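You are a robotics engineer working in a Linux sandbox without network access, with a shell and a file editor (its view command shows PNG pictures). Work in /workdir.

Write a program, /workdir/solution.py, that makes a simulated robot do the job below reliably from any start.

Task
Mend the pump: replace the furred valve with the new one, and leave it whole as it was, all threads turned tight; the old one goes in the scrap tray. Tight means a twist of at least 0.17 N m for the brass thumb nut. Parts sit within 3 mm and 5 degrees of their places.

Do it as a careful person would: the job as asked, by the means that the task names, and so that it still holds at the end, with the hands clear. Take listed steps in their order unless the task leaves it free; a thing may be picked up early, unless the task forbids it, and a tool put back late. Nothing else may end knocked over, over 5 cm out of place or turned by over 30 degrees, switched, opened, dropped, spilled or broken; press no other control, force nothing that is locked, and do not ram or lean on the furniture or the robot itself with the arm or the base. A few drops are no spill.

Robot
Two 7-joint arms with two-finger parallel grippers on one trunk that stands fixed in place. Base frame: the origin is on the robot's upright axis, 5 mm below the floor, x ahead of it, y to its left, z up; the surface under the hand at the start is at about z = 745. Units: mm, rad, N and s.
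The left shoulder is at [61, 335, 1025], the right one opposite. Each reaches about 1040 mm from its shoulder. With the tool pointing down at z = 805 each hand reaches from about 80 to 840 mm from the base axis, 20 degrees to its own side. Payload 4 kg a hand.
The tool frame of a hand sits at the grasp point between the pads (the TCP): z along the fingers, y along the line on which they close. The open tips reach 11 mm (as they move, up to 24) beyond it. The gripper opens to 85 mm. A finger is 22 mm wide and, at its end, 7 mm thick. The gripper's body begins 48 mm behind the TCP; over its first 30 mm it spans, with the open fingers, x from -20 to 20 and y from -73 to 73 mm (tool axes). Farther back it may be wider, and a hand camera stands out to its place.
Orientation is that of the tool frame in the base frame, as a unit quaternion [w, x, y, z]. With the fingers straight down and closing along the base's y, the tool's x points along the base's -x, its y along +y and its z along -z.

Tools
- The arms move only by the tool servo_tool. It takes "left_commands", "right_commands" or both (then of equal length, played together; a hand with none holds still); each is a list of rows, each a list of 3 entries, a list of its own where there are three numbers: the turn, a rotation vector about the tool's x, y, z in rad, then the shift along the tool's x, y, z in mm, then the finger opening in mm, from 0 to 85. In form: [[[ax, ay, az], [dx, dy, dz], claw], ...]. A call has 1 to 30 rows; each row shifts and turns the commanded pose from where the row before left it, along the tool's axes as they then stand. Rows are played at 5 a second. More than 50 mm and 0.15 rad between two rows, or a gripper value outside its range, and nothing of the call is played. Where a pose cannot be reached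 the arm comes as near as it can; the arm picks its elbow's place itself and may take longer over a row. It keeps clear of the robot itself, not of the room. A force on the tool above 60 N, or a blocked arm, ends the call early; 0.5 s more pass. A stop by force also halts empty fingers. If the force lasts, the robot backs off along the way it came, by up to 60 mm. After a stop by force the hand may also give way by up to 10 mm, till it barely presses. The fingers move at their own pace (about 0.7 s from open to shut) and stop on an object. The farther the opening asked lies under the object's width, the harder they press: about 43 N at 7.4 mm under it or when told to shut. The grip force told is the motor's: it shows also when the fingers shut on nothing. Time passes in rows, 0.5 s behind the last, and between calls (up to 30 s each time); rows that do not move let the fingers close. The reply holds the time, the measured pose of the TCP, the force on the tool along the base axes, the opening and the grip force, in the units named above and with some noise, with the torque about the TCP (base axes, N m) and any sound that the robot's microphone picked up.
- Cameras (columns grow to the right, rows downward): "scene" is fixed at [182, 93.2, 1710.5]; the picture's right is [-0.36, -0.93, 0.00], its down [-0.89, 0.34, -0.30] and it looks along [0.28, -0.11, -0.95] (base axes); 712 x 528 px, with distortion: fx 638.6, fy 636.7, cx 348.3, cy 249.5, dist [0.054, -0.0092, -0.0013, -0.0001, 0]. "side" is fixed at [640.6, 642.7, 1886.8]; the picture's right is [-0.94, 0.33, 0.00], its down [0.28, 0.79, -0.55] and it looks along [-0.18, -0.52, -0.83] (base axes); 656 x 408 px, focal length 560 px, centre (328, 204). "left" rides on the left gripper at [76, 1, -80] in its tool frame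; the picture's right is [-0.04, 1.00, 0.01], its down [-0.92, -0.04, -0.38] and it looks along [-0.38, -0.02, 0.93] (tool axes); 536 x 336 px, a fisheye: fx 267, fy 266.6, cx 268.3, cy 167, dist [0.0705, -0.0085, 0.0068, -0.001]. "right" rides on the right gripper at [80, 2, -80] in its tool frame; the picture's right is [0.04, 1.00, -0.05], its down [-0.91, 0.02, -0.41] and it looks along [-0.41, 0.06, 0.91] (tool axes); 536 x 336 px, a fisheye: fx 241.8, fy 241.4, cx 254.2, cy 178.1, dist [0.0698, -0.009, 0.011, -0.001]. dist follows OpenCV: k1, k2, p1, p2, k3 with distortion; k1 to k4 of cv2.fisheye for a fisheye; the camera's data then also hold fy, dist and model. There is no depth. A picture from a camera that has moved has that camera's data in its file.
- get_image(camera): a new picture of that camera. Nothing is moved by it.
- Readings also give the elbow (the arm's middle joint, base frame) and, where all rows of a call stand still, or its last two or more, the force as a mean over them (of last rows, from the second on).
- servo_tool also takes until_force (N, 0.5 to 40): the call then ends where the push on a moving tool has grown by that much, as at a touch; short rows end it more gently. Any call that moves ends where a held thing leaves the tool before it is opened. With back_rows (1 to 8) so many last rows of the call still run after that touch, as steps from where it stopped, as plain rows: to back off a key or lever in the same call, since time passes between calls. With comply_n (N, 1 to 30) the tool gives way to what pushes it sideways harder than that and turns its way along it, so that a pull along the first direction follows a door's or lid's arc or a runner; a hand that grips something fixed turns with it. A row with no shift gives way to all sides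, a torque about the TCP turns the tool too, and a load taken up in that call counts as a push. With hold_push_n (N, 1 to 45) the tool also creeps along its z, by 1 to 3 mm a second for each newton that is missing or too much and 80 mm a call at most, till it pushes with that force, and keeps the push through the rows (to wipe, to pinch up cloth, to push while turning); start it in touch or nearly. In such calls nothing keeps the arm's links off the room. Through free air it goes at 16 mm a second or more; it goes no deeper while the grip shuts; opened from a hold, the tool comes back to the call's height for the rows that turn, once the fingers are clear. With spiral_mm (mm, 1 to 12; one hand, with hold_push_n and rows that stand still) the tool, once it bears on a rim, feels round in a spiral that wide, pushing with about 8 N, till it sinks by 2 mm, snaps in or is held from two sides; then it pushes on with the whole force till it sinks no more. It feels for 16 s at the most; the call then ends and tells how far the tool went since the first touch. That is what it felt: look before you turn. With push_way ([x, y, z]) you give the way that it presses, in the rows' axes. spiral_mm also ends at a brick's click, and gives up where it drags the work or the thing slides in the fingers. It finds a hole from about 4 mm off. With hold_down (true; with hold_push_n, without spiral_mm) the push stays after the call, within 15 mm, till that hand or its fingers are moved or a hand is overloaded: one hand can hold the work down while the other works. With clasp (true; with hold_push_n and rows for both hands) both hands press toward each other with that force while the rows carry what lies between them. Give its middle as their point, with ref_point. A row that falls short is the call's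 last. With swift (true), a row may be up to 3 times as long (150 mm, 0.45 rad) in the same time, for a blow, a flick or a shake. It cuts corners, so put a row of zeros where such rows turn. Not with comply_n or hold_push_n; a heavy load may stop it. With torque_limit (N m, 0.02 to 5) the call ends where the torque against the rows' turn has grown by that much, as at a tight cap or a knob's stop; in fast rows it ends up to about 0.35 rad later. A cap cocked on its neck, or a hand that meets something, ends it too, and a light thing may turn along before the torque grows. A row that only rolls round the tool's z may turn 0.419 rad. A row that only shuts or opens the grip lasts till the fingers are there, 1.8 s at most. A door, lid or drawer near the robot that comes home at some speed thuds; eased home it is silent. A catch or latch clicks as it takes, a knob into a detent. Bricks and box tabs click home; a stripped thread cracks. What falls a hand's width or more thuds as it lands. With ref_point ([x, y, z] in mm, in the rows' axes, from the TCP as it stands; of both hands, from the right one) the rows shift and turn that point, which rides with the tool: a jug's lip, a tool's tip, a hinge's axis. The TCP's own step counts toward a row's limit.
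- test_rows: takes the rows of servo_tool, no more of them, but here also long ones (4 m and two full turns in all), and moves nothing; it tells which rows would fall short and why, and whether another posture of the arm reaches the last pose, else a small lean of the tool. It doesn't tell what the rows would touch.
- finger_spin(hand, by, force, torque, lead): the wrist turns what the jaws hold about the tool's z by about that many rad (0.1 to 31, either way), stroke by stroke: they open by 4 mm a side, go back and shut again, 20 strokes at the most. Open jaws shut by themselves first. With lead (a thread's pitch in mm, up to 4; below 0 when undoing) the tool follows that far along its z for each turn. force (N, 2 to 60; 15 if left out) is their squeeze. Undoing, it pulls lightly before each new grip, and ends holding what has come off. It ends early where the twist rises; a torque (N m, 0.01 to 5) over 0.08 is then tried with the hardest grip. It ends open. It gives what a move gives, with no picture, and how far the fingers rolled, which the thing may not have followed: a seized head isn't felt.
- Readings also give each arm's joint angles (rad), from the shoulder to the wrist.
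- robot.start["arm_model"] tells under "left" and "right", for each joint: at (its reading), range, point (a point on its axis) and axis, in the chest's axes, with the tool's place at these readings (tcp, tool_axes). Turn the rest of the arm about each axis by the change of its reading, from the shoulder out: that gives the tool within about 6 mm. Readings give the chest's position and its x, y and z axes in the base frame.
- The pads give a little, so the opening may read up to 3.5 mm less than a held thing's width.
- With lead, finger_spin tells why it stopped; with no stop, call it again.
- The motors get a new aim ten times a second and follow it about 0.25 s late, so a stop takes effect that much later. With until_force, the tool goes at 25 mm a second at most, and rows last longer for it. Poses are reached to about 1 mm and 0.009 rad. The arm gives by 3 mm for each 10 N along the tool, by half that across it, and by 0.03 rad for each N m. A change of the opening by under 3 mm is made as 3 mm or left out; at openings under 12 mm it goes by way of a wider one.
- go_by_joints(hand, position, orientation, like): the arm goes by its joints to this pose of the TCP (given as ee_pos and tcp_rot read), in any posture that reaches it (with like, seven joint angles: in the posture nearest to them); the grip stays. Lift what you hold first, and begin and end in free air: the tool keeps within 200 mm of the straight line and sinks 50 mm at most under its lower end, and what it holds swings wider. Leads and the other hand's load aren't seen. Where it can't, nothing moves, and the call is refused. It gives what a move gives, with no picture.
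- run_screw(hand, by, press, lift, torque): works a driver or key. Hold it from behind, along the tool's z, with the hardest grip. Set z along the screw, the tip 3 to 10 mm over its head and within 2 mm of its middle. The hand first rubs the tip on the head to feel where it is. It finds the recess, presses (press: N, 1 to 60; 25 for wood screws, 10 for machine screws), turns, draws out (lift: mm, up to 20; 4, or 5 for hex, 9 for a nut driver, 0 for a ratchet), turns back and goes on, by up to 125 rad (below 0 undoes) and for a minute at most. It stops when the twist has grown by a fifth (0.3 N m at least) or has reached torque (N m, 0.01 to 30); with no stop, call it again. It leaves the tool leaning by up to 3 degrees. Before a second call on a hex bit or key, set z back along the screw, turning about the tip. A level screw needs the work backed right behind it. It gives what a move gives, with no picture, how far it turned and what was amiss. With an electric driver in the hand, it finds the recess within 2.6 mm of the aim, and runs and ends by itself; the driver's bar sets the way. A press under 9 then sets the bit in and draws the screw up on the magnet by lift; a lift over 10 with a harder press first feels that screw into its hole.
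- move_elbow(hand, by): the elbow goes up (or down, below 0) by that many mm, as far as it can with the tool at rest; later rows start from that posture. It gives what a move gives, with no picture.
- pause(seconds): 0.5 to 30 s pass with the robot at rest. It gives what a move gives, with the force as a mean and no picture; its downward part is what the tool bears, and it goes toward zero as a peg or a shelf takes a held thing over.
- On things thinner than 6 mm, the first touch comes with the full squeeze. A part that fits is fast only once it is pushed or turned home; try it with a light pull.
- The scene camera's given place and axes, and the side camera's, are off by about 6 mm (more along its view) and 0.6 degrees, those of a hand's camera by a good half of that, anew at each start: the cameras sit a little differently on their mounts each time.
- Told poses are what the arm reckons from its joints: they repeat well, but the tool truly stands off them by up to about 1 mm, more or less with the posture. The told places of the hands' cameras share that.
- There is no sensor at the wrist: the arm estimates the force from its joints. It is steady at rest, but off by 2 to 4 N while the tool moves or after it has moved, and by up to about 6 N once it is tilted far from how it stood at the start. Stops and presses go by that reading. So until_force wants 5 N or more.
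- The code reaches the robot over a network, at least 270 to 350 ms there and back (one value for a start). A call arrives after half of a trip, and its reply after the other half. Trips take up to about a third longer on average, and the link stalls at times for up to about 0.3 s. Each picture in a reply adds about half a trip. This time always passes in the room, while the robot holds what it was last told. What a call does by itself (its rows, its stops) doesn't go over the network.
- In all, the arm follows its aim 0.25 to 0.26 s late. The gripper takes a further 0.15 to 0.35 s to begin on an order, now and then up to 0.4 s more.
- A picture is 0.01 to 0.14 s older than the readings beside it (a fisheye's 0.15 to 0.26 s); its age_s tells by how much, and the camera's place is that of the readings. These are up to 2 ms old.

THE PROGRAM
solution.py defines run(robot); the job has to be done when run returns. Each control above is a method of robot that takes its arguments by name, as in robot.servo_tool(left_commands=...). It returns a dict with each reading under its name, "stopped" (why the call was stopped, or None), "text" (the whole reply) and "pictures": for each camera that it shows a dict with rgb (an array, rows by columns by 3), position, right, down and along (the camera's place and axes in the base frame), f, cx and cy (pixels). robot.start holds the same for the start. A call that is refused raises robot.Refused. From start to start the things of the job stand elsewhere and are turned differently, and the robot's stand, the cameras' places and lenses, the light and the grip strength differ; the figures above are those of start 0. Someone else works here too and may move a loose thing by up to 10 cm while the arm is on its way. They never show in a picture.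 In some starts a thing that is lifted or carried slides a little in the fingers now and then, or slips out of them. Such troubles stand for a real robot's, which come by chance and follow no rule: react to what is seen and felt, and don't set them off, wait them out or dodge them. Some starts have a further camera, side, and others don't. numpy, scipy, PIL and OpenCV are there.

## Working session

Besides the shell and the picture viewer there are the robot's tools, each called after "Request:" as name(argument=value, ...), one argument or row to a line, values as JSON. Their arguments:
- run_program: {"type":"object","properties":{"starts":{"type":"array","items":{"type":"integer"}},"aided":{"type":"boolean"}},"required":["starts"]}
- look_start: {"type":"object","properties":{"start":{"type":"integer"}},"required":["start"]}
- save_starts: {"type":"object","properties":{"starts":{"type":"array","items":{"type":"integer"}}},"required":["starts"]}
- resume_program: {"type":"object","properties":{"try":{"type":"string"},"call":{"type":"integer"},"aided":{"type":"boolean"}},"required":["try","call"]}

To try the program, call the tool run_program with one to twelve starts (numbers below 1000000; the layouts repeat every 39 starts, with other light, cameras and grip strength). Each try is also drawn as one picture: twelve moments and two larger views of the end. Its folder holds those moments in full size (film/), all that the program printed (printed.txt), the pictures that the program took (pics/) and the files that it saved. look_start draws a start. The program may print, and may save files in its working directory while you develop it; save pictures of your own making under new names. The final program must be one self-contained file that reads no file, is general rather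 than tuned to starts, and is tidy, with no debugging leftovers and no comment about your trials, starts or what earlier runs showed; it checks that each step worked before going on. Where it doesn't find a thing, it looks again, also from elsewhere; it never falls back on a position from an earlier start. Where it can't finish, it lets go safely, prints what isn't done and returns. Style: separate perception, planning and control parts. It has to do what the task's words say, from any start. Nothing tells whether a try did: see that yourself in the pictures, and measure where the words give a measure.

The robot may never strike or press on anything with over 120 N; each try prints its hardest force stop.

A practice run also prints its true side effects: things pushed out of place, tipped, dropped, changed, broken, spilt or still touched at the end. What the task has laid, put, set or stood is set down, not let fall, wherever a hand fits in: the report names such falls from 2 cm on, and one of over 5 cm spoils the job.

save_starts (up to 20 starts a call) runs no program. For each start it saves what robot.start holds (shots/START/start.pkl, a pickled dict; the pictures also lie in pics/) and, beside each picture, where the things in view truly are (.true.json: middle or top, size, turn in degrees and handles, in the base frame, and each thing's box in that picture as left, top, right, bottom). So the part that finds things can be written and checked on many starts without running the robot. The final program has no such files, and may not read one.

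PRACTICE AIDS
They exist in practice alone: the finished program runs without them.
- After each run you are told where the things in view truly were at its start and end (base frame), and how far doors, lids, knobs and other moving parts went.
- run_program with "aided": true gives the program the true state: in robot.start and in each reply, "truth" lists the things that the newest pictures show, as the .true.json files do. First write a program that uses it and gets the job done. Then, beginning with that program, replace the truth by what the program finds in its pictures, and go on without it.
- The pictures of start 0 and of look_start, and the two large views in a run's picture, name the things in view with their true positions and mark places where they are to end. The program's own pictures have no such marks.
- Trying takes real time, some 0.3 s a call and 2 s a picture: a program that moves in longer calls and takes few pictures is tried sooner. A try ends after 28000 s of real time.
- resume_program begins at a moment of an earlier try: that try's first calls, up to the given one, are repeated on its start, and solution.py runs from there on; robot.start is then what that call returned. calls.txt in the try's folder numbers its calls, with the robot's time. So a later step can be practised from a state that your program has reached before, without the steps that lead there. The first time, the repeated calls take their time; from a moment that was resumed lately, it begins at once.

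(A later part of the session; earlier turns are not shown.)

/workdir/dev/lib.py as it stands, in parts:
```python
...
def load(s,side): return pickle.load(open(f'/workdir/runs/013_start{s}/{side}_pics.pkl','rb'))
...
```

```bash
cd /workdir && sed -n 520,1039p src/d_control.py
```

```text
    yaw = work.facing_pump(guess.foot) if yaw is None else yaw
    for aside in (45, -45):
        hand.hover(guess.foot + aside * heading(yaw + math.pi / 2), yaw)
        view = hand.look()
        sightings = find_parts(view, shape, guess.foot, 12)
        if not sightings:
            return None
        foot = sightings[0].foot
        turn = guess.yaw + wrap(sightings[0].yaw - guess.yaw, shape.symmetry)
        rays += (measure_marks(view, shape, foot, turn, 3)
                 or [Ray(view, *mark) for mark in enumerate(shape.marks_at(foot, turn))])
    pose, miss = fit_pose(rays, shape, guess, (20, 20))
    return pose if miss < 1.5 and abs(pose.foot[2] - guess.foot[2]) < 22 else None


# ---------------------------------------------------------------------------
# Control: handling loose parts
# ---------------------------------------------------------------------------

def choose_spot(work, part, next_hand=None):
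    """Pick the place on the bench where a part is to wait, and see that it is bare."""
    looked_at = []
    while not any(apart(part.spot, place) < 30 for place in looked_at):
        if part.spot is not None:
            work.hand.hover(part.spot, work.facing_pump(part.spot))
            work.bench.add(work.hand.look())
            looked_at.append(part.spot)
        part.spot = work.parking_spot(part, next_hand or work.hand)


def reach_for(hand, part, yaw, tilt):
    shape, foot = part.shape, part.pose.foot
    entry = grip_point(shape, foot, tilt) - 55 * hand.reach.axes(foot, yaw, tilt)[:, 2]
    hand.travel(entry, yaw, tilt, shape.grip_width + GRIP_PLAY + 4)


def seize(work, part):
    """Go forward onto a loose part, grip it and lift it a little."""
    hand, shape = work.hand, part.shape
    entry, tilt = hand.goal, hand.goal_tilt
    tip = grip_point(shape, part.pose.foot, tilt)
    hand.move(Leg(to=tip - (shape.height - shape.grip_height + 8) * hand.aim_axes[:, 2], pace=15))
    if hand.approach(tip):
        hand.move(Leg(rise=2))
    is_down = hand.tip[2] < tip[2] + 6
    if not is_down:
        for side in (1, -1):
            work.note_obstacle(hand.tip + side * (hand.width / 2 + 4) * hand.axes[:, 1], 8)
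    gripped = is_down and hand.grip(part)
    hand.move(Leg(rise=5, pace=5), Leg(to=entry if tilt else None, pace=20))
    if not gripped:
        raise Trouble(f'the fingers missed the {shape.name}')


def pick_up(work, part, yaw, tilt):
    """Take a part that has just been located, with a last look from close by."""
    hand, shape, pose = work.hand, part.shape, part.pose
    reach_for(hand, part, yaw, tilt)
    view = hand.look()
    rays = measure_marks(view, shape, pose.foot, pose.yaw, 4)
    if len(rays) < len(shape.marks) and not any(
            apart(seen.foot, pose.foot) < 5 for seen in find_parts(view, shape, pose.foot, 5)):
        raise Trouble(f'the {shape.name} is no longer where it was')
    if rays:
        part.pose = pose = fit_pose(rays, shape, pose, (3, 0.3))[0]
        if part in work.nuts and part.flips and not tilt and shows_collar(view, shape, pose.foot):
            part.flips -= 1
            if part.flips:
                flip(work, part)
                raise Trouble(f'the {shape.name} lay upside down')
            print(f'Not done: turn the {shape.name} the right way up.')
    seize(work, part)


def roll_over(work, part, pose, yaws):
    """Grip a part across its rim at one of these yaws, and roll it over onto open bench."""
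    hand, lump = work.hand, Part(part.shape.by_rim(), pose)
    stance = work.surroundings(part).stance_to_roll_over(hand.reach, lump, yaws)
    part.pose, part.spot = pose, None
    choose_spot(work, part)
    reach_for(hand, lump, *stance)
    seize(work, lump)
    hand.hold = Hold(part, 0.45 * part.shape.height, 0.0, ROLLED_TILT)
    park(work)


def stand_up(work, part, views):
    """Roll a part over if it is seen toppled, and tell so. One that was rolled goes on that way."""
    pose = toppled_pose(work, part, views)
    if pose:
        yaw = part.pose.yaw + wrap(pose.yaw - part.pose.yaw, math.pi)
        roll_over(work, part, pose, yaw + around(2 if part.fallen else 1))
    return pose is not None


def flip(work, nut):
    """Roll a nut from its top onto its side, and on onto its foot."""
    roll_over(work, nut, nut.pose, around(12))
    work.hand.hover(nut.pose.foot)
    stand_up(work, nut, [work.hand.look()])


def set_down(work, foot):
    """Put the held part down there and let go, unless it meets something higher."""
    hand, hold = work.hand, work.hand.hold
    part, tip = hold.part, foot + hold.height * UP
    yaw = work.surroundings(part).yaw_to_set_down(
        hand.reach, part.shape, foot, hold.tilt, hand.goal_yaw)
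    hand.travel(tip + (TRAY_HEIGHT + 12) * UP, yaw, hold.tilt)
    if hand.approach(tip + 11 * UP) or hand.feel(tip[2], 5) > 10:
        return False
    part.pose, part.fallen = Pose(at_height(hand.tip, foot[2]), hand.yaw + hold.turn), False
    hand.release()
    return True


def park(work):
    """Set the held part down at its place on the bench, or at the next free one."""
    part = work.hand.hold.part
    while True:
        if part.spot is None:
            part.spot = work.parking_spot(part, work.hand)
        if set_down(work, part.spot):
            return
        work.note_obstacle(part.spot, 30)
        part.spot = None


def put_aside(work, part, next_hand):
    """Move a part that lies awkwardly to open bench, within reach of the given hand."""
    if work.hand_for(part.pose.foot) is not work.hand:
        work.use(work.other_hand)
    part.spot = None
    choose_spot(work, part, next_hand)
    locate(work, part)
    stance = work.surroundings(part).stance_to_grip(work.hand.reach, part, lambda yaw: 0)
    pick_up(work, part, *stance)
    park(work)


def fetch(work, part, destination, yaw_there=None):
    """Get a loose part squarely into a hand that reaches its destination.

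    `yaw_there` is the yaw that the part is to have there, if that matters.
    """
    def dislike(yaw):
        reach = work.hand.reach
        middle = reach.middle_yaw(destination)
        if yaw_there is None:
            return 3 * abs(middle + YAW_RANGE - yaw)
        turn = yaw_there - part.pose.yaw
        end = reach.least_turn(destination, yaw + turn, part.shape.symmetry, yaw)
        return 5 * abs(end - yaw) + 1000 * max(0, abs(end - middle) - YAW_RANGE)

    for _ in range(4):
        work.use(work.hand_for(grip_point(part.shape, part.pose.foot, 0), destination))
        locate(work, part)
        tip = grip_point(part.shape, part.pose.foot, 0)
        fitter = work.hand_for(destination, tip)
        yaw, tilt = work.surroundings(part).stance_to_grip(work.hand.reach, part, dislike)
        if tilt or fitter.reach.shortfall(tip) > 5 or work.is_perched(part):
            put_aside(work, part, fitter)
        elif fitter is work.hand:
            part.spot = at_height(part.pose.foot, work.pump.foot[2])
            return pick_up(work, part, yaw, tilt)
    raise Trouble(f'the {part.shape.name} cannot be gripped squarely')


def check_hold(hand):
    """See how the held part sits in the fingers now, and allow for a small slide or turn."""
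    hold, shape = hand.hold, hand.hold.part.shape
    guess = Pose(hand.tip - hold.height * UP, hand.yaw + hold.turn)
    rays = measure_marks(hand.look(), shape, guess.foot, guess.yaw, 5 + 0.1 * shape.radius)
    pose = fit_pose(rays, shape, guess, (1, 4), pinned=hand.axes[:, 0])[0] if rays else None
    if not pose or apart(pose.foot, guess.foot) > 3 or pose.tilt > math.radians(6):
        raise Trouble(f'the {shape.name} has shifted in the fingers')
    sunk = guess.foot[2] - pose.foot[2]
    if not -3.5 < sunk < 6:
        raise Trouble(f'the {shape.name} has slid in the fingers')
    if sunk > 1.5:
        hold.height += sunk
    if abs(pose.yaw - guess.yaw) > math.radians(1.5):
        hold.turn = pose.yaw - hand.yaw


def take_hold(work, part, yaw):
    """Grip a part that sits in the pump."""
    hand, shape, foot = work.hand, part.shape, part.pose.foot
    hand.travel(foot + (shape.height + 6) * UP, yaw, opening=shape.grip_width + GRIP_PLAY)
    if hand.approach(foot + shape.grip_height * UP):
        hand.move(Leg(rise=1.5))
    if not hand.grip(part):
        part.note_fall(foot)
        raise Trouble(f'the {shape.name} is not in its place')


def extract(work, part, height):
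    """Lift the head or a valve out of the pump."""
    hand, pump = work.hand, work.pump
    part.pose = Pose(pump.on_axis(height), part.pose.yaw)
    middle = hand.reach.middle_yaw(pump.foot)
    take_hold(work, part, min(
        middle + wrap(part.pose.yaw + around(12) - middle),
        key=lambda yaw: 10 * marks_hidden(part.shape, part.pose.yaw - yaw) + (yaw - middle) ** 2))
    if hand.approach(hand.goal + 26 * UP, force=20):
        raise Trouble(f'the {part.shape.name} does not come out')
    part.fitted = False


def insert(work, height, drop, force):
    """Lower the held valve or head into the pump, in line with it, and press it home."""
    hand, pump, hold = work.hand, work.pump, work.hand.hold
    part, symmetry, foot = hold.part, hold.part.shape.symmetry, pump.on_axis(height)
    turn = hold.turn
    hand.travel(foot + (hold.height + drop + 9) * UP,
                hand.reach.least_turn(foot, pump.yaw - turn, symmetry, hand.goal_yaw))
    check_hold(hand)
    if hold.turn != turn:
        hand.move(Leg(yaw=hand.goal_yaw + turn - hold.turn))
    if hand.feel(foot[2] + hold.height, 3, force) > 2.5:
        raise Trouble(f'the {part.shape.name} did not go home')
    part.pose, part.fitted, part.fallen, part.spot = Pose(foot, pump.yaw), True, False, None
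    hand.release()


# ---------------------------------------------------------------------------
# Control: threads
# ---------------------------------------------------------------------------

STROKE = math.radians(300)      # a whole number of the nut's flats
LEAD = THREAD_PITCH * STROKE / TAU
MOST_STROKES = math.ceil(2.2 * (THREAD_START - PLATE_HEIGHT) / LEAD)
TIGHT_TORQUE = 0.22             # N m; leaves a margin over the 0.17 asked for
STOP_TORQUE = 0.3


def thread_holds(hand):
    """Pull lightly at the gripped nut; tell whether its thread holds it back."""
    before = hand.tip[2]
    hand.move(Leg(to=at_height(hand.goal, before + 5)), Leg(), bound=True)
    return hand.tip[2] < before + 2.5


def grip_anew(work, index, twist):
    """Let go of the nut on its thread, and take it again with the wrist turned back."""
    hand, hold = work.hand, work.hand.hold
    shape, foot = hold.part.shape, hold.part.pose.foot
    tip = at_height(work.pump.studs[index], foot[2] + shape.grip_height)
    relaxed = at_height(hand.goal, foot[2] + hold.height)
    hold.height = shape.grip_height
    hand.move(Leg(to=relaxed), Leg(opening=shape.grip_width + GRIP_PLAY), Leg(to=tip, tilt=0.0),
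              Leg(yaw=hand.reach.middle_yaw(tip) + twist, roll=0.4), Leg(opening=SHUT), bound=True)


def unscrew(work, index):
    """Undo the gripped nut stroke by stroke, till it comes off its stud."""
    hand, nut = work.hand, work.nuts[index]
    for _ in range(MOST_STROKES):
        hand.move(Leg(rise=LEAD, yaw=hand.goal_yaw + STROKE, roll=0.4), bound=True)
        if not thread_holds(hand) and not hand.approach(hand.goal + 12 * UP, force=10):
            nut.fitted, hand.hold.turn = False, 0.0
            return
        nut.pose.foot[2] = min(nut.pose.foot[2] + LEAD, work.pump.level(THREAD_START))
        grip_anew(work, index, -STROKE / 2)
    raise Trouble('a thumb nut does not come off')


def take_hold_of_nut(work, index, twist):
    nut = work.nuts[index]
    nut.pose.foot = at_height(work.pump.studs[index], nut.pose.foot[2])
    take_hold(work, nut, work.hand.reach.middle_yaw(nut.pose.foot) + twist)


def start_thread(work, index):
    """Set the held nut on its stud and turn it till the thread has it."""
    hand, hold, nut = work.hand, work.hand.hold, work.nuts[index]
    foot = work.pump.on_stud(index, THREAD_START)
    hand.travel(foot + (hold.height + 10) * UP, hand.reach.middle_yaw(foot) + STROKE / 2)
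    check_hold(hand)
    too_high = hand.feel(foot[2] + hold.height, 3)
    if not -3.5 < too_high < 4.5:
        raise Trouble('the thumb nut does not sit on its stud')
    hand.move(Leg(rise=-1), Leg(rise=-THREAD_PITCH, yaw=hand.goal_yaw - STROKE, roll=0.3),
              bound=True)
    if not thread_holds(hand):
        raise Trouble('the thumb nut has not caught its thread')
    nut.pose, nut.fitted, nut.fallen, nut.spot = Pose(foot - LEAD * UP, 0.0), True, False, None


def firm_twist(work, index):
    """Turn the nut on slowly till it stops the hand; tell the twist that it then bears."""
    hand = work.hand
    grip_anew(work, index, STROKE / 6)
    if not hand.move(Leg(yaw=hand.goal_yaw - 1.0, roll=0.04), bound=True, torque_limit=STOP_TORQUE):
        return 0.0
    hand.move(Leg(yaw=hand.goal_yaw - 0.08, roll=0.04), bound=True)
    loaded = hand.reading('torque')[2]
    hand.move(Leg(opening=hand.width + GRIP_PLAY), bound=True)
    return loaded - hand.reading('torque')[2]


def comes_tight(work, index):
    """The torque reading wanders, so the nut has to bear the twist in two of three goes."""
    twists = [firm_twist(work, index)]
    while twists[-1] and len(twists) < 3:
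        twists.append(firm_twist(work, index))
    return sum(twist >= TIGHT_TORQUE for twist in twists) >= 2


def tighten(work, index):
    """Run the gripped nut down till it bears, then turn it tight slowly."""
    hand, foot = work.hand, work.nuts[index].pose.foot
    for _ in range(MOST_STROKES):
        grip_anew(work, index, STROKE / 2)
        sink = np.clip(foot[2] - work.pump.level(PLATE_HEIGHT), 0, LEAD)
        foot[2] -= sink
        if hand.move(Leg(rise=-sink, yaw=hand.goal_yaw - STROKE, roll=0.3), bound=True,
                     torque_limit=0.85 * STOP_TORQUE) and comes_tight(work, index):
            return
    raise Trouble('a thumb nut does not come tight')


# ---------------------------------------------------------------------------
# The job. Each step can be begun again after a mishap.
# ---------------------------------------------------------------------------

ATTEMPTS = 10


def find_supplies(work):
    """Make sure of valve, tray and room for the head before anything is taken apart."""
    if not work.new_valve.pose.score:
        locate(work, work.new_valve)
    if not work.tray.score:
        locate_tray(work)
    work.head.spot = work.parking_spot(work.head, work.hand)


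def retrieve(work, part):
    """Find a part that has fallen, and take it away from where it is a hindrance."""
    if part.fallen:
        locate(work, part)
        head = work.head
        if work.is_perched(part) or (
                head.fitted and apart(part.pose.foot, head.spot) < head.shape.radius + 30):
            put_aside(work, part, work.hand)


def remove_nut(work, index):
    nut = work.nuts[index]
    if nut.fitted:
        work.use(work.hand_for(work.pump.studs[index]))
        choose_spot(work, nut)
        take_hold_of_nut(work, index, -STROKE / 2)
        unscrew(work, index)
        park(work)
    retrieve(work, nut)


def remove_head(work):
    if work.head.fitted:
        work.use(work.hand_for(work.pump.on_axis(KNOB_HEIGHT)))
        choose_spot(work, work.head)
        extract(work, work.head, BODY_HEIGHT)
        park(work)
    retrieve(work, work.head)


def lies_in_tray(work, part):
    work.use(work.hand_for(work.tray.foot))
    locate(work, part)
    locate_tray(work)
    offset = (part.pose.foot - work.tray.foot) @ rotation(work.tray.yaw * UP)
    return np.all(abs(offset[:2]) < np.flip(TRAY_SIZE) / 2 - 0.7 * part.shape.radius)


def lay_in_tray(work):
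    locate_tray(work)
    if not set_down(work, at_height(work.tray.foot, work.pump.foot[2] + TRAY_FLOOR)):
        raise Trouble('something is in the way in the scrap tray')


def remove_old_valve(work):
    """Take the valve to the tray, or to where the other hand can if the tray is too far."""
    valve, tray = work.old_valve, work.tray.foot
    if valve.fitted:
        hand = work.use(work.hand_for(work.pump.on_axis(KNOB_HEIGHT), tray))
        if hand.reach.shortfall(tray) > 25:
            choose_spot(work, valve, work.hand_for(tray))
            extract(work, valve, SEAT_HEIGHT)
            park(work)
        else:
            extract(work, valve, SEAT_HEIGHT)
            lay_in_tray(work)
    retrieve(work, valve)


def scrap_old_valve(work):
    valve = work.old_valve
    if valve.fallen or not lies_in_tray(work, valve):
        fetch(work, valve, work.tray.foot)
        lay_in_tray(work)
        if not lies_in_tray(work, valve):
            raise Trouble('the furred valve is not in the tray')


def fit_new_valve(work):
    valve, top = work.new_valve, work.pump.on_axis(KNOB_HEIGHT)
    if valve.fitted:
        extract(work, valve, SEAT_HEIGHT)
    else:
        fetch(work, valve, top, work.pump.yaw)
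    insert(work, SEAT_HEIGHT, BODY_HEIGHT - SEAT_HEIGHT, 12)
    seat = valve.pose
    pose = measure(work, valve.shape, seat, work.hand.reach.nearest_yaw(top, work.hand.goal_yaw))
    valve.pose = pose or seat
    if (not pose or np.linalg.norm(pose.foot - seat.foot) > 2.8 or pose.tilt > math.radians(6)
            or abs(pose.yaw - seat.yaw) > math.radians(3.5)):
        raise Trouble('the new valve does not sit right')


def fit_head(work):
    if work.head.fitted:
        extract(work, work.head, BODY_HEIGHT)
    else:
        fetch(work, work.head, work.pump.on_axis(KNOB_HEIGHT), work.pump.yaw)
    insert(work, BODY_HEIGHT, STUD_HEIGHT - BODY_HEIGHT, 8)
    knob = work.pump.on_axis(KNOB_HEIGHT)
    if abs(work.hand.touch_top(knob, 3) - knob[2]) > 2:
        raise Trouble('the pump head does not sit right')


def fit_nut(work, index):
    nut = work.nuts[index]
    if nut.fitted:
        take_hold_of_nut(work, index, STROKE / 2)
    else:
        fetch(work, nut, work.pump.studs[index])
        start_thread(work, index)
    tighten(work, index)
    work.hand.release()
    top = work.pump.on_stud(index, PLATE_HEIGHT + NUT.height)
    too_high = work.hand.touch_top(top + 3 * UP, 6) - top[2]
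    nut.pose.foot[2] = work.pump.level(PLATE_HEIGHT) + too_high
    if too_high > 1.8:
        take_hold_of_nut(work, index, -STROKE / 2)
        unscrew(work, index)
        raise Trouble('a thumb nut jammed before it was down')


@dataclass
class Step:
    name: str
    action: Callable
    vital: bool = True      # whether the steps after it depend on it


STEPS = (
    Step('find and measure the pump', measure_pump),
    Step('measure the pump with the other arm', show_other_hand),
    Step('find the new valve and the scrap tray', find_supplies),
    *(Step(f'take off thumb nut {i + 1}', partial(remove_nut, index=i)) for i in range(len(LUGS))),
    Step('take off the pump head', remove_head),
    Step('take out the furred valve', remove_old_valve),
    Step('get the furred valve into the scrap tray', scrap_old_valve, vital=False),
    Step('fit the new valve', fit_new_valve),
    Step('fit the pump head', fit_head),
    *(Step(f'screw on thumb nut {i + 1}', partial(fit_nut, index=i), vital=False)
      for i in range(len(LUGS))),
    Step('see that the furred valve is still in the tray', scrap_old_valve),
)


def free_hand(work):
    """Leave what the hand holds where it is safe."""
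    hold = work.hand.hold
    if hold and hold.part.fitted:
        work.hand.release()
    elif hold:
        park(work)


def let_go(work):
    """As a last resort, lower the held part onto whatever is under it."""
    work.hand.approach(at_height(work.hand.goal, work.pump.foot[2]))
    work.hand.release()


def withdraw(work):
    work.hand.rest()


def attempt(work, *actions):
    """Do the actions, beginning again after a mishap; tell whether they got done."""
    for _ in range(ATTEMPTS):
        try:
            for action in actions:
                action(work)
            return True
        except Trouble as trouble:
            print(f'Setback: {trouble}.')
        except work.robot.Refused as refusal:
            print(f'Setback: {refusal}.')
            work.hand.adopt_pose()
    return False


def run(robot):
    work, undone = Work(robot), []
    for step in STEPS:
        if any(earlier.vital for earlier in undone) or not attempt(work, free_hand, step.action):
            undone.append(step)
    if not attempt(work, free_hand):
        attempt(work, let_go)
    if not attempt(work, withdraw):
        undone.append(Step('take the hands clear', withdraw))
    if undone:
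        print('Not done: ' + '; '.join(step.name for step in undone) + '.')
    else:
        print('The pump is mended.')
```

```bash
cd /workdir && ls runs/034_start19520 runs/034_start19520/pics | head -150; cat runs/034_start19520/printed.txt; cat dev/shim.py; cat dev/build.sh
```

```text
runs/034_start19520:
calls.txt
film
film.png
pics
printed.txt
solution.py

runs/034_start19520/pics:
000_left.json
000_left.png
000_right.json
000_right.png
000_scene.json
000_scene.png
000_side.json
000_side.png
004_right.json
004_right.png
006_right.json
006_right.png
009_right.json
009_right.png
011_right.json
011_right.png
014_right.json
014_right.png
016_right.json
016_right.png
019_right.json
019_right.png
021_right.json
021_right.png
038_left.json
038_left.png
041_left.json
041_left.png
044_left.json
044_left.png
046_left.json
046_left.png
049_left.json
049_left.png
051_left.json
051_left.png
054_left.json
054_left.png
060_left.json
060_left.png
099_left.json
099_left.png
139_right.json
139_right.png
169_right.json
169_right.png
171_right.json
171_right.png
188_right.json
188_right.png
194_right.json
194_right.png
196_right.json
196_right.png
198_right.json
198_right.png
200_right.json
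200_right.png
205_left.json
205_left.png
207_left.json
207_left.png
209_left.json
209_left.png
211_left.json
211_left.png
217_left.json
217_left.png
222_left.json
222_left.png
224_left.json
224_left.png
228_right.json
228_right.png
230_right.json
230_right.png
233_right.json
233_right.png
236_right.json
236_right.png
238_right.json
238_right.png
240_right.json
240_right.png
243_right.json
243_right.png
245_right.json
245_right.png
247_right.json
247_right.png
249_right.json
249_right.png
251_right.json
251_right.png
263_right.json
263_right.png
265_right.json
265_right.png
267_right.json
267_right.png
269_right.json
269_right.png
271_right.json
271_right.png
273_right.json
273_right.png
276_right.json
276_right.png
278_right.json
278_right.png
281_right.json
281_right.png
Setback: there is no free place on the bench.
Setback: there is no free place on the bench.
Setback: there is no free place on the bench.
Setback: there is no free place on the bench.
Setback: there is no free place on the bench.
Setback: there is no free place on the bench.
Setback: there is no free place on the bench.
Setback: there is no free place on the bench.
Setback: there is no free place on the bench.
Setback: there is no free place on the bench.
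Setback: there is no free place on the bench.
Setback: there is no free place on the bench.
Setback: there is no free place on the bench.
Setback: there is no free place on the bench.
Setback: there is no free place on the bench.
Setback: there is no free place on the bench.
Setback: there is no free place on the bench.
Setback: there is no free place on the bench.
Setback: there is no free place on the bench.
Setback: there is no free place on the bench.
Setback: the right arm falls short of its aim.
Not done: fit the pump head; screw on thumb nut 1; screw on thumb nut 2; screw on thumb nut 3; see that the furred valve is still in the tray.


# ---- development shim (never in the final file)
import pickle as _pk, time as _t, traceback as _tb
np.set_printoptions(precision=1, suppress=True, linewidth=250)
_log=open('log.txt','w'); _depth=[0]; _n=[0]; _calls=[0]; _clock=[0]
def _w(*a): print('%4d %6.1f'%(_calls[0],_clock[0]),' '*_depth[0],*a,file=_log,flush=True)
def _f(x):
    if isinstance(x,Part): return x.shape.name
    if isinstance(x,Shape): return x.name
    if isinstance(x,Pose): return 'Pose(%s yaw %.1f tilt %.1f s%.2f)'%(x.foot,np.degrees(x.yaw),np.degrees(x.tilt),x.score)
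    if isinstance(x,(float,np.floating)): return '%.2f'%x
    if isinstance(x,(list,tuple)): return '['+' '.join(map(_f,x[:4]))+']'
    if isinstance(x,(View,Ray)): return type(x).__name__
    if isinstance(x,Hand): return x.side
    if isinstance(x,partial): return x.func.__name__+str(x.keywords)
    if callable(x): return x.__name__
    return ' '.join(str(x).split())[:150]
def _traced(f,name):
    def g(self,*a,**k):
        _w('>',name,*map(_f,a),*map(_f,k.values())); _depth[0]+=1
        try: r=f(self,*a,**k)
        except Exception as e: _depth[0]-=1; _w('!',name,repr(e)[:200]); raise
        _depth[0]-=1
        if r is not None: _w('<',name,_f(r))
        return r
    return g
import inspect as _in
for _k,_v in list(globals().items()):
    if _in.isfunction(_v) and not _in.isgeneratorfunction(_v) and list(_in.signature(_v).parameters)[:1] in (['work'],['hand']) and _k not in ('free_hand','grip_anew','turn_and_pull'):
        globals()[_k]=_traced(_v,_k)
for _k in ('feel','approach'): setattr(Hand,_k,_traced(getattr(Hand,_k),_k))
_fp=fit_pose
def fit_pose(rays,shape,guess,spread):
    r=_fp(rays,shape,guess,spread); _w('  fit',shape.name,len(rays),'rays d',r[0].foot-guess.foot,'dyaw %.1f'%np.degrees(r[0].yaw-guess.yaw),_f(r)); return r
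_look=Hand.look
def _look2(self):
    r=self.robot.get_image(camera=self.side); P=r['pictures'][self.side]
    v=View(P,self.mount,(self.tip,self.axes,self.width))
    Q={k:x for k,x in P.items() if k!='rgb'}; Q.update(png=cv2.imencode('.png',P['rgb'])[1],tip=self.tip,R=self.axes,w=self.width,mount=self.mount,truth=r.get('truth'),tag=_in.stack()[1].function,held=self.hold and _f(self.hold.part),pump=self.pump and vars(self.pump))
    with open('views.pkl','ab') as f: _pk.dump(Q,f)
    T=[t for t in r.get('truth') or [] if t['name'] in('brass thumb nut','valve','furred valve','pump head') and apart(t['centre'],self.tip)<(20 if self.hold else 60)]
    _w('  PIC',_n[0],Q['tag'],[(t['name'][:7],t['centre'],t['yaw'],t['tilt']) for t in T] if Q['tag']!='survey' else ''); _n[0]+=1
    return v
Hand.look=_look2
class _Robot:
    def __init__(s,r): s.r=r; s.start=r.start; s.Refused=r.Refused
    def __getattr__(s,name):
        def g(**k):
            _calls[0]+=1
            try: r=getattr(s.r,name)(**k)
            except Exception as e: _w('REFUSED',name,e,str(k)[:1500]); raise
            if name=='servo_tool':
                d='left' if 'left_commands' in k else 'right'; _clock[0]=r['clock']; q=r[d+'_tcp_rot']
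                R=Rotation.from_quat(np.roll(q,-1)).as_matrix(); m=R@POINTING_DOWN
                notes=[l[:110] for l in r['text'].split('\n') if l and not l.startswith(('left_','right_','chest','clock','left joints','right joints'))]
                _w('   .',d[0],len(k[d+'_commands']),np.array(r[d+'_ee_pos'])+24*R[:,2],'y%.0f l%.1f'%(np.degrees(math.atan2(m[1,0]-m[0,1],m[0,0]+m[1,1])),np.degrees(math.acos(min(1,-R[2,2])))),'F',np.array(r[d+'_ft_force']),'T',r[d+'_torque'][2],'w',r[d+'_gripper_width'],'g',r[d+'_grasp_force'],'q',np.array(r[d+'_joint angles']),*notes)
            elif name!='get_image': _w('   CALL',name,r.get('left_joint angles'),r.get('right_joint angles'))
            return r
        return g
_run=run
def run(robot):
    t=_t.time()
    try: _run(_Robot(robot))
    except Exception: print(_tb.format_exc()[-1200:]); _w(_tb.format_exc())
    print('real %.0f s, clock %.0f, calls %d'%(_t.time()-t,_clock[0],_calls[0]))
cd /workdir; cat src/a_*.py src/b_*.py src/c_*.py src/d_*.py > solution.py
if [ "$1" != final ]; then cat dev/shim.py $@ >> solution.py; fi
python3 -c "import solution"; python3 -m pyflakes solution.py 2>/dev/null; wc -l solution.py
```

View /workdir/runs/034_start19520/film.png

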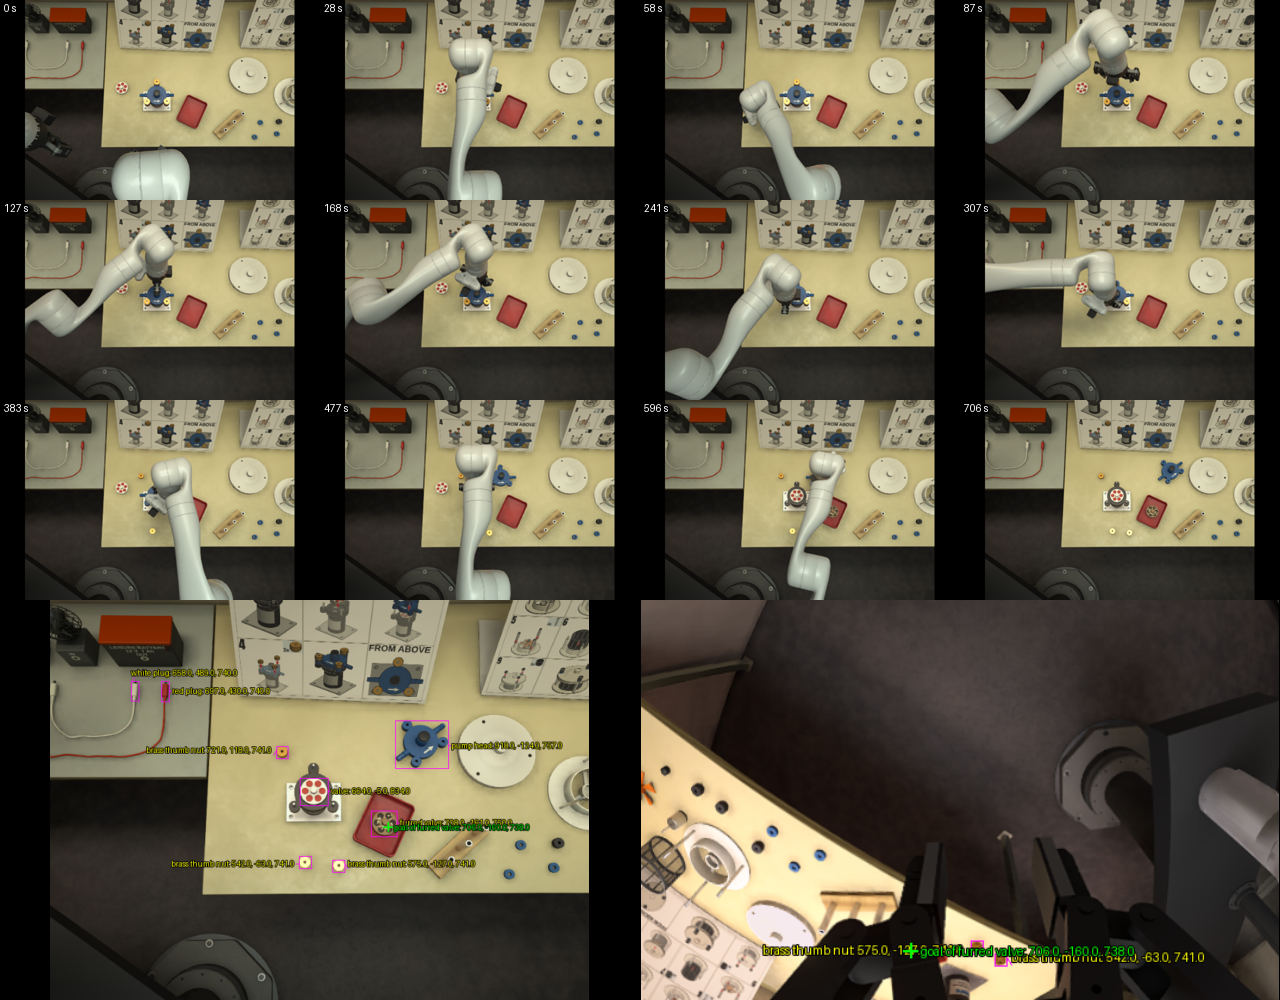

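```bash
cd /workdir && cp -r src dev/src_034 && sed -i 's/def fit_pose(rays,shape,guess,spread):/def fit_pose(rays,shape,guess,spread,**k):/; s/r=_fp(rays,shape,guess,spread);/r=_fp(rays,shape,guess,spread,**k);/' dev/shim.py && sed -n 165,300p runs/034_start19520/calls.txt | cut -c1-150; python3 - <<'E'
import json,glob
for f in sorted(glob.glob('runs/034_start19520/pics/*.json'))[18:]:
    d=json.load(open(f)); print(f[-14:], d.get('position'))
E
```

```text
165 508.6 s servo_tool
166 512.2 s servo_tool
167 512.5 s get_image
168 514.2 s servo_tool
169 514.5 s get_image
170 516.2 s servo_tool
171 516.5 s get_image
172 521.7 s servo_tool
173 522.0 s get_image
174 523.6 s servo_tool
175 525.1 s servo_tool
176 526.7 s servo_tool
177 527.9 s servo_tool
178 531.5 s servo_tool
179 531.8 s get_image
180 536.2 s servo_tool
181 537.6 s servo_tool
182 540.1 s servo_tool
183 540.4 s get_image
184 541.9 s servo_tool
185 542.2 s get_image
186 546.9 s servo_tool
187 552.6 s servo_tool
188 554.5 s servo_tool
189 554.8 s get_image
190 559.3 s servo_tool
191 559.6 s get_image
192 562.0 s servo_tool
193 563.9 s servo_tool
194 564.2 s get_image
195 566.0 s servo_tool
196 566.3 s get_image
197 568.6 s servo_tool
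198 568.9 s get_image
199 571.6 s servo_tool
200 571.9 s get_image
201 574.4 s servo_tool
202 576.3 s servo_tool
203 576.6 s get_image
204 579.4 s servo_tool
205 579.7 s get_image
206 583.9 s servo_tool
207 584.2 s get_image
208 585.8 s servo_tool
209 586.1 s get_image
210 588.6 s servo_tool
211 588.9 s get_image
212 590.2 s servo_tool
213 592.4 s servo_tool
214 594.0 s servo_tool
215 595.2 s servo_tool
216 596.4 s servo_tool
217 601.1 s servo_tool
218 602.9 s servo_tool
219 605.5 s servo_tool
220 606.9 s servo_tool
221 609.8 s servo_tool
222 610.1 s get_image
223 613.5 s servo_tool
224 613.8 s get_image
225 615.6 s servo_tool
226 615.9 s get_image
227 617.6 s servo_tool
228 617.9 s get_image
229 622.0 s servo_tool
230 622.3 s get_image
231 625.9 s servo_tool
232 626.2 s get_image
233 631.5 s servo_tool
234 631.8 s get_image
235 634.1 s servo_tool
236 634.4 s get_image
237 639.1 s servo_tool
238 641.0 s servo_tool
239 641.3 s get_image
240 643.5 s servo_tool
241 645.7 s servo_tool
242 648.0 s servo_tool
243 650.0 s servo_tool
244 655.3 s servo_tool
245 657.4 s servo_tool
246 658.4 s servo_tool
247 660.3 s servo_tool
248 662.3 s servo_tool
249 667.1 s servo_tool
250 668.3 s servo_tool
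251 670.1 s servo_tool
252 671.3 s servo_tool
253 673.4 s servo_tool
254 674.9 s servo_tool
255 681.6 s servo_tool
256 683.5 s servo_tool
257 684.9 s servo_tool
258 691.9 s servo_tool
259 693.3 s servo_tool
260 695.2 s servo_tool
261 702.4 s servo_tool
262 704.3 s servo_tool
263 705.3 s servo_tool
264 706.3 s servo_tool
/054_left.json [639.1, 91.8, 1013.1]
/060_left.json [758.1, 185.1, 1010.0]
/099_left.json [470.5, -91.8, 1010.9]
139_right.json [528.5, -176.2, 1009.5]
169_right.json [422.2, 82.1, 1009.6]
171_right.json [861.7, -61.6, 1026.3]
188_right.json [770.0, -112.6, 997.3]
194_right.json [775.2, -114.0, 1009.0]
196_right.json [686.3, -252.7, 1009.7]
198_right.json [769.5, -230.8, 1008.2]
200_right.json [730.0, -239.3, 1008.5]
/205_left.json [604.6, 230.0, 1009.7]
/207_left.json [657.9, 244.1, 1010.5]
/209_left.json [570.8, 224.6, 1011.1]
/211_left.json [703.0, 143.0, 910.3]
/217_left.json [730.8, -43.4, 958.8]
/222_left.json [710.3, -83.8, 1010.2]
/224_left.json [750.7, -3.0, 1011.7]
228_right.json [807.8, -125.3, 1002.4]
230_right.json [859.0, -105.5, 1024.4]
233_right.json [862.6, -27.1, 1027.8]
236_right.json [862.5, -60.1, 1026.2]
238_right.json [887.5, -232.0, 1020.5]
240_right.json [934.6, -175.1, 1027.8]
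243_right.json [855.4, -315.9, 1015.6]
245_right.json [830.1, -115.9, 1010.6]
247_right.json [858.6, -105.6, 1023.7]
249_right.json [862.3, -27.1, 1027.4]
251_right.json [853.3, -83.4, 923.4]
263_right.json [881.0, -283.8, 1022.2]
265_right.json [831.7, -341.4, 1013.5]
267_right.json [879.3, -294.3, 1017.5]
269_right.json [854.3, -316.4, 1015.4]
271_right.json [826.3, 109.0, 1035.1]
273_right.json [873.0, -203.4, 1022.6]
276_right.json [830.3, -341.2, 1012.5]
278_right.json [879.2, -293.8, 1017.3]
281_right.json [742.6, -297.8, 903.6]
```

```bash
cd /workdir && sh dev/build.sh
```

```text
1891 solution.py
```

Request:
run_program(
  starts=[19520,19526],
)

```text
start 19520: the program ran to its end; ended at 1126 s after 370 calls; force stops 0; side effects: none; picture: runs/035_start19520/film.png
truly, at the start (base frame, mm): valve middle [628.0, 159.0, 746.0], turned 141.0 degrees; pump head middle [673.0, 1.0, 851.0], turned -57.0 degrees; brass thumb nut middle [706.0, 23.0, 850.0], turned -143.0 degrees; brass thumb nut middle [618.0, 11.0, 849.0], turned -57.0 degrees; brass thumb nut middle [661.0, -54.0, 851.0], turned 110.0 degrees; pump scrap top [706.0, -160.0, 738.0], turned 97.0 degrees; spacer tube middle [700.0, -309.0, 782.0], turned -15.0 degrees; scrap tray middle [706.0, -160.0, 746.0], turned 97.0 degrees
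truly, at the end (base frame, mm): valve middle [665.0, -4.0, 834.0], turned 123.0 degrees; pump head middle [673.0, 1.0, 851.0], turned -57.0 degrees; brass thumb nut middle [706.0, 23.0, 849.0], turned 42.0 degrees; brass thumb nut middle [618.0, 11.0, 849.0], turned 86.0 degrees; brass thumb nut middle [661.0, -54.0, 849.0], turned -2.0 degrees; furred valve middle [708.0, -161.0, 750.0], turned -56.0 degrees; pump scrap top [706.0, -160.0, 738.0], turned 97.0 degrees; white plug middle [658.0, 489.0, 740.0], turned -57.0 degrees; red plug middle [697.0, 430.0, 740.0], turned -57.0 degrees
Setback: the new valve does not sit right.
The pump is mended.
real 1032 s, clock 1126, calls 370

start 19526: the program ran to its end; ended at 2214 s after 888 calls; force stops 0; side effects: pump nut0 on the floor; picture: runs/035_start19526/film.png
truly, at the start (base frame, mm): valve middle [455.0, 149.0, 744.0], turned -24.0 degrees; pump head middle [468.0, -5.0, 842.0], turned -99.0 degrees; brass thumb nut middle [505.0, -11.0, 841.0], turned -99.0 degrees; brass thumb nut middle [436.0, 37.0, 841.0], turned -99.0 degrees; brass thumb nut middle [425.0, -35.0, 842.0], turned -32.0 degrees; pump scrap top [446.0, -165.0, 736.0], turned -85.0 degrees; spacer tube middle [343.0, -260.0, 780.0], turned -90.0 degrees; spacer tube middle [342.0, -310.0, 780.0], turned -90.0 degrees; scrap tray middle [446.0, -165.0, 745.0], turned -85.0 degrees; spacer tube middle [342.0, -359.0, 780.0], turned -90.0 degrees; red plug middle [775.0, 296.0, 739.0], turned -99.0 degrees; spacer holder middle [342.0, -310.0, 745.0], turned -90.0 degrees; vent dome middle [498.0, -344.0, 753.0], turned -67.0 degrees
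truly, at the end (base frame, mm): valve middle [459.0, -4.0, 827.0], turned -39.0 degrees; pump head middle [468.0, -5.0, 842.0], turned -99.0 degrees; brass thumb nut middle [450.0, 428.0, -1.0], turned -69.0 degrees; brass thumb nut middle [436.0, 37.0, 841.0], turned -66.0 degrees; brass thumb nut middle [425.0, -35.0, 841.0], turned 70.0 degrees; furred valve middle [444.0, -166.0, 748.0], turned -94.0 degrees; pump scrap top [446.0, -165.0, 736.0], turned -85.0 degrees; vent base middle [430.0, -617.0, 781.0], turned -82.0 degrees; fly screen middle [422.0, -785.0, 767.0], turned -76.0 degrees; spacer tube middle [342.0, -359.0, 780.0], turned -92.0 degrees; sealing washer middle [256.0, -488.0, 736.0], turned -131.0 degrees; thumb nut middle [215.0, -554.0, 740.0], turned -73.0 degrees; leaflet middle [744.0, -581.0, 870.0], turned -101.0 degrees; sealing washer middle [266.0, -435.0, 736.0], turned -67.0 degrees; vent dome middle [498.0, -344.0, 753.0], turned -67.0 degrees; spacer tube middle [342.0, -310.0, 780.0], turned -90.0 degrees
Setback: the thumb nut slipped out of the fingers.
Setback: the fingers missed the thumb nut.
Setback: the thumb nut is not to be seen.
Setback: the thumb nut is not to be seen.
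Setback: the thumb nut is not to be seen.
Setback: the thumb nut is not to be seen.
Setback: the thumb nut is not to be seen.
Setback: the thumb nut is not to be seen.
Setback: the thumb nut is not to be seen.
Setback: the thumb nut is not to be seen.
Not done: screw on thumb nut 1.
real 1806 s, clock 2214, calls 888
```

```bash
cd /workdir && cat dev/lg.sh; grep -n "parking_spot\|> park\|> put_aside\|> fetch\|> choose_spot\|> set_down\|! \|< measure" runs/035_start19520/log.txt | cut -c1-170 | head -80; cat dev/t5.py
```

```text
# lg.sh run pattern before after [nth] [width]
f=/workdir/runs/$1/log.txt; n=$(grep -n -- "$2" $f | sed -n "${5:-1}p" | cut -d: -f1); sed -n "$((n-$3)),$((n+$4))p" $f | sed 's/  */ /g;s/the force on the tool changed.*/FORCE/;s/the torque grew.*/TORQUE/;s/ (\(left\|right\) hand)//;s/ q \[[^]]*\]//' | cut -c1-${6:-150}
74:  43  100.5   > choose_spot thumb nut
118:  67  204.2   > park
119:  67  204.2    > set_down [721.3 117.3 734.2]
134:  71  213.6   > choose_spot thumb nut
183:  98  324.5   > park
184:  98  324.5    > set_down [541.3 -62.7 734.2]
200: 103  340.5   > choose_spot thumb nut
239: 124  421.3   > park
240: 124  421.3    > set_down [ 581.3 -114.7 732.7]
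255: 128  430.3   > choose_spot pump head
268: 134  447.0   > park
269: 134  447.0    > set_down [501.3 55.3 732.7]
298: 144  469.5    > set_down [ 705.3 -160.7 736.7]
327: 154  488.4     < measure Pose([ 705.3 -161.1  735.8] yaw 35.7 tilt 0.1 s0.00)
334: 156  490.1   > fetch new valve [663.3 -4.7 871.8] 0.58
350: 164  505.4     < measure Pose([628.3 159.1 732.6] yaw 51.5 tilt 1.9 s0.00)
380: 178  531.2   < measure Pose([664.   -4.  819.2] yaw 33.7 tilt 1.3 s0.00)
408: 190  551.2   < measure Pose([664.5  -4.2 820. ] yaw 33.6 tilt 1.7 s0.00)
411: 190  551.2   > fetch pump head [664.9 -4.7 873.3] 0.59
425: 196  562.5     < measure Pose([503.5  54.7 731.9] yaw 13.4 tilt 0.9 s0.00)
457: 208  590.0   > fetch thumb nut [706.4 22.8 856.9]
471: 214  601.7     < measure Pose([721.6 118.2 731.1] yaw 0.0 tilt 0.0 s0.00)
540: 252  738.8   > fetch thumb nut [617.9 10.9 856.6]
554: 258  749.9     < measure Pose([540.4 -63.9 733.4] yaw 0.0 tilt 0.0 s0.00)
638: 305  920.5   > fetch thumb nut [661. -54.1 857.9]
657: 316  942.1     < measure Pose([ 579.8 -115.8  733.8] yaw 0.0 tilt 0.0 s0.00)
751: 367 1119.7     < measure Pose([ 704.6 -159.8  732.3] yaw 33.7 tilt 0.0 s0.00)
from lib import *
Q=views(sys.argv[1]); pump=[q for q in Q if q['pump']][0]['pump']
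B=BenchMap(pump['foot']); ims=[]
def draw(v):
    p=Plan(v,B.centre,B.HALF,B.cell); im=p.rgb*p.seen[...,None]
    im[(B.room>0)&(B.room<3)]=(255,0,0); im[(B.room>71)&(B.room<74)]=(0,160,0); return im[::-1,::-1]
print([q['tag'] for q in Q[:30]])
S_=[q for q in Q if q['tag']=='survey'][:7]
for q in S_:
    v=V(q,S_[-1]['mount']); B.add(v)
ims.append(draw(v))
for q in [q for q in Q if q['tag']=='choose_spot'][:7]:
    B.add(q['v']); ims.append(draw(q['v']))
save('a.png',ims,4)
```

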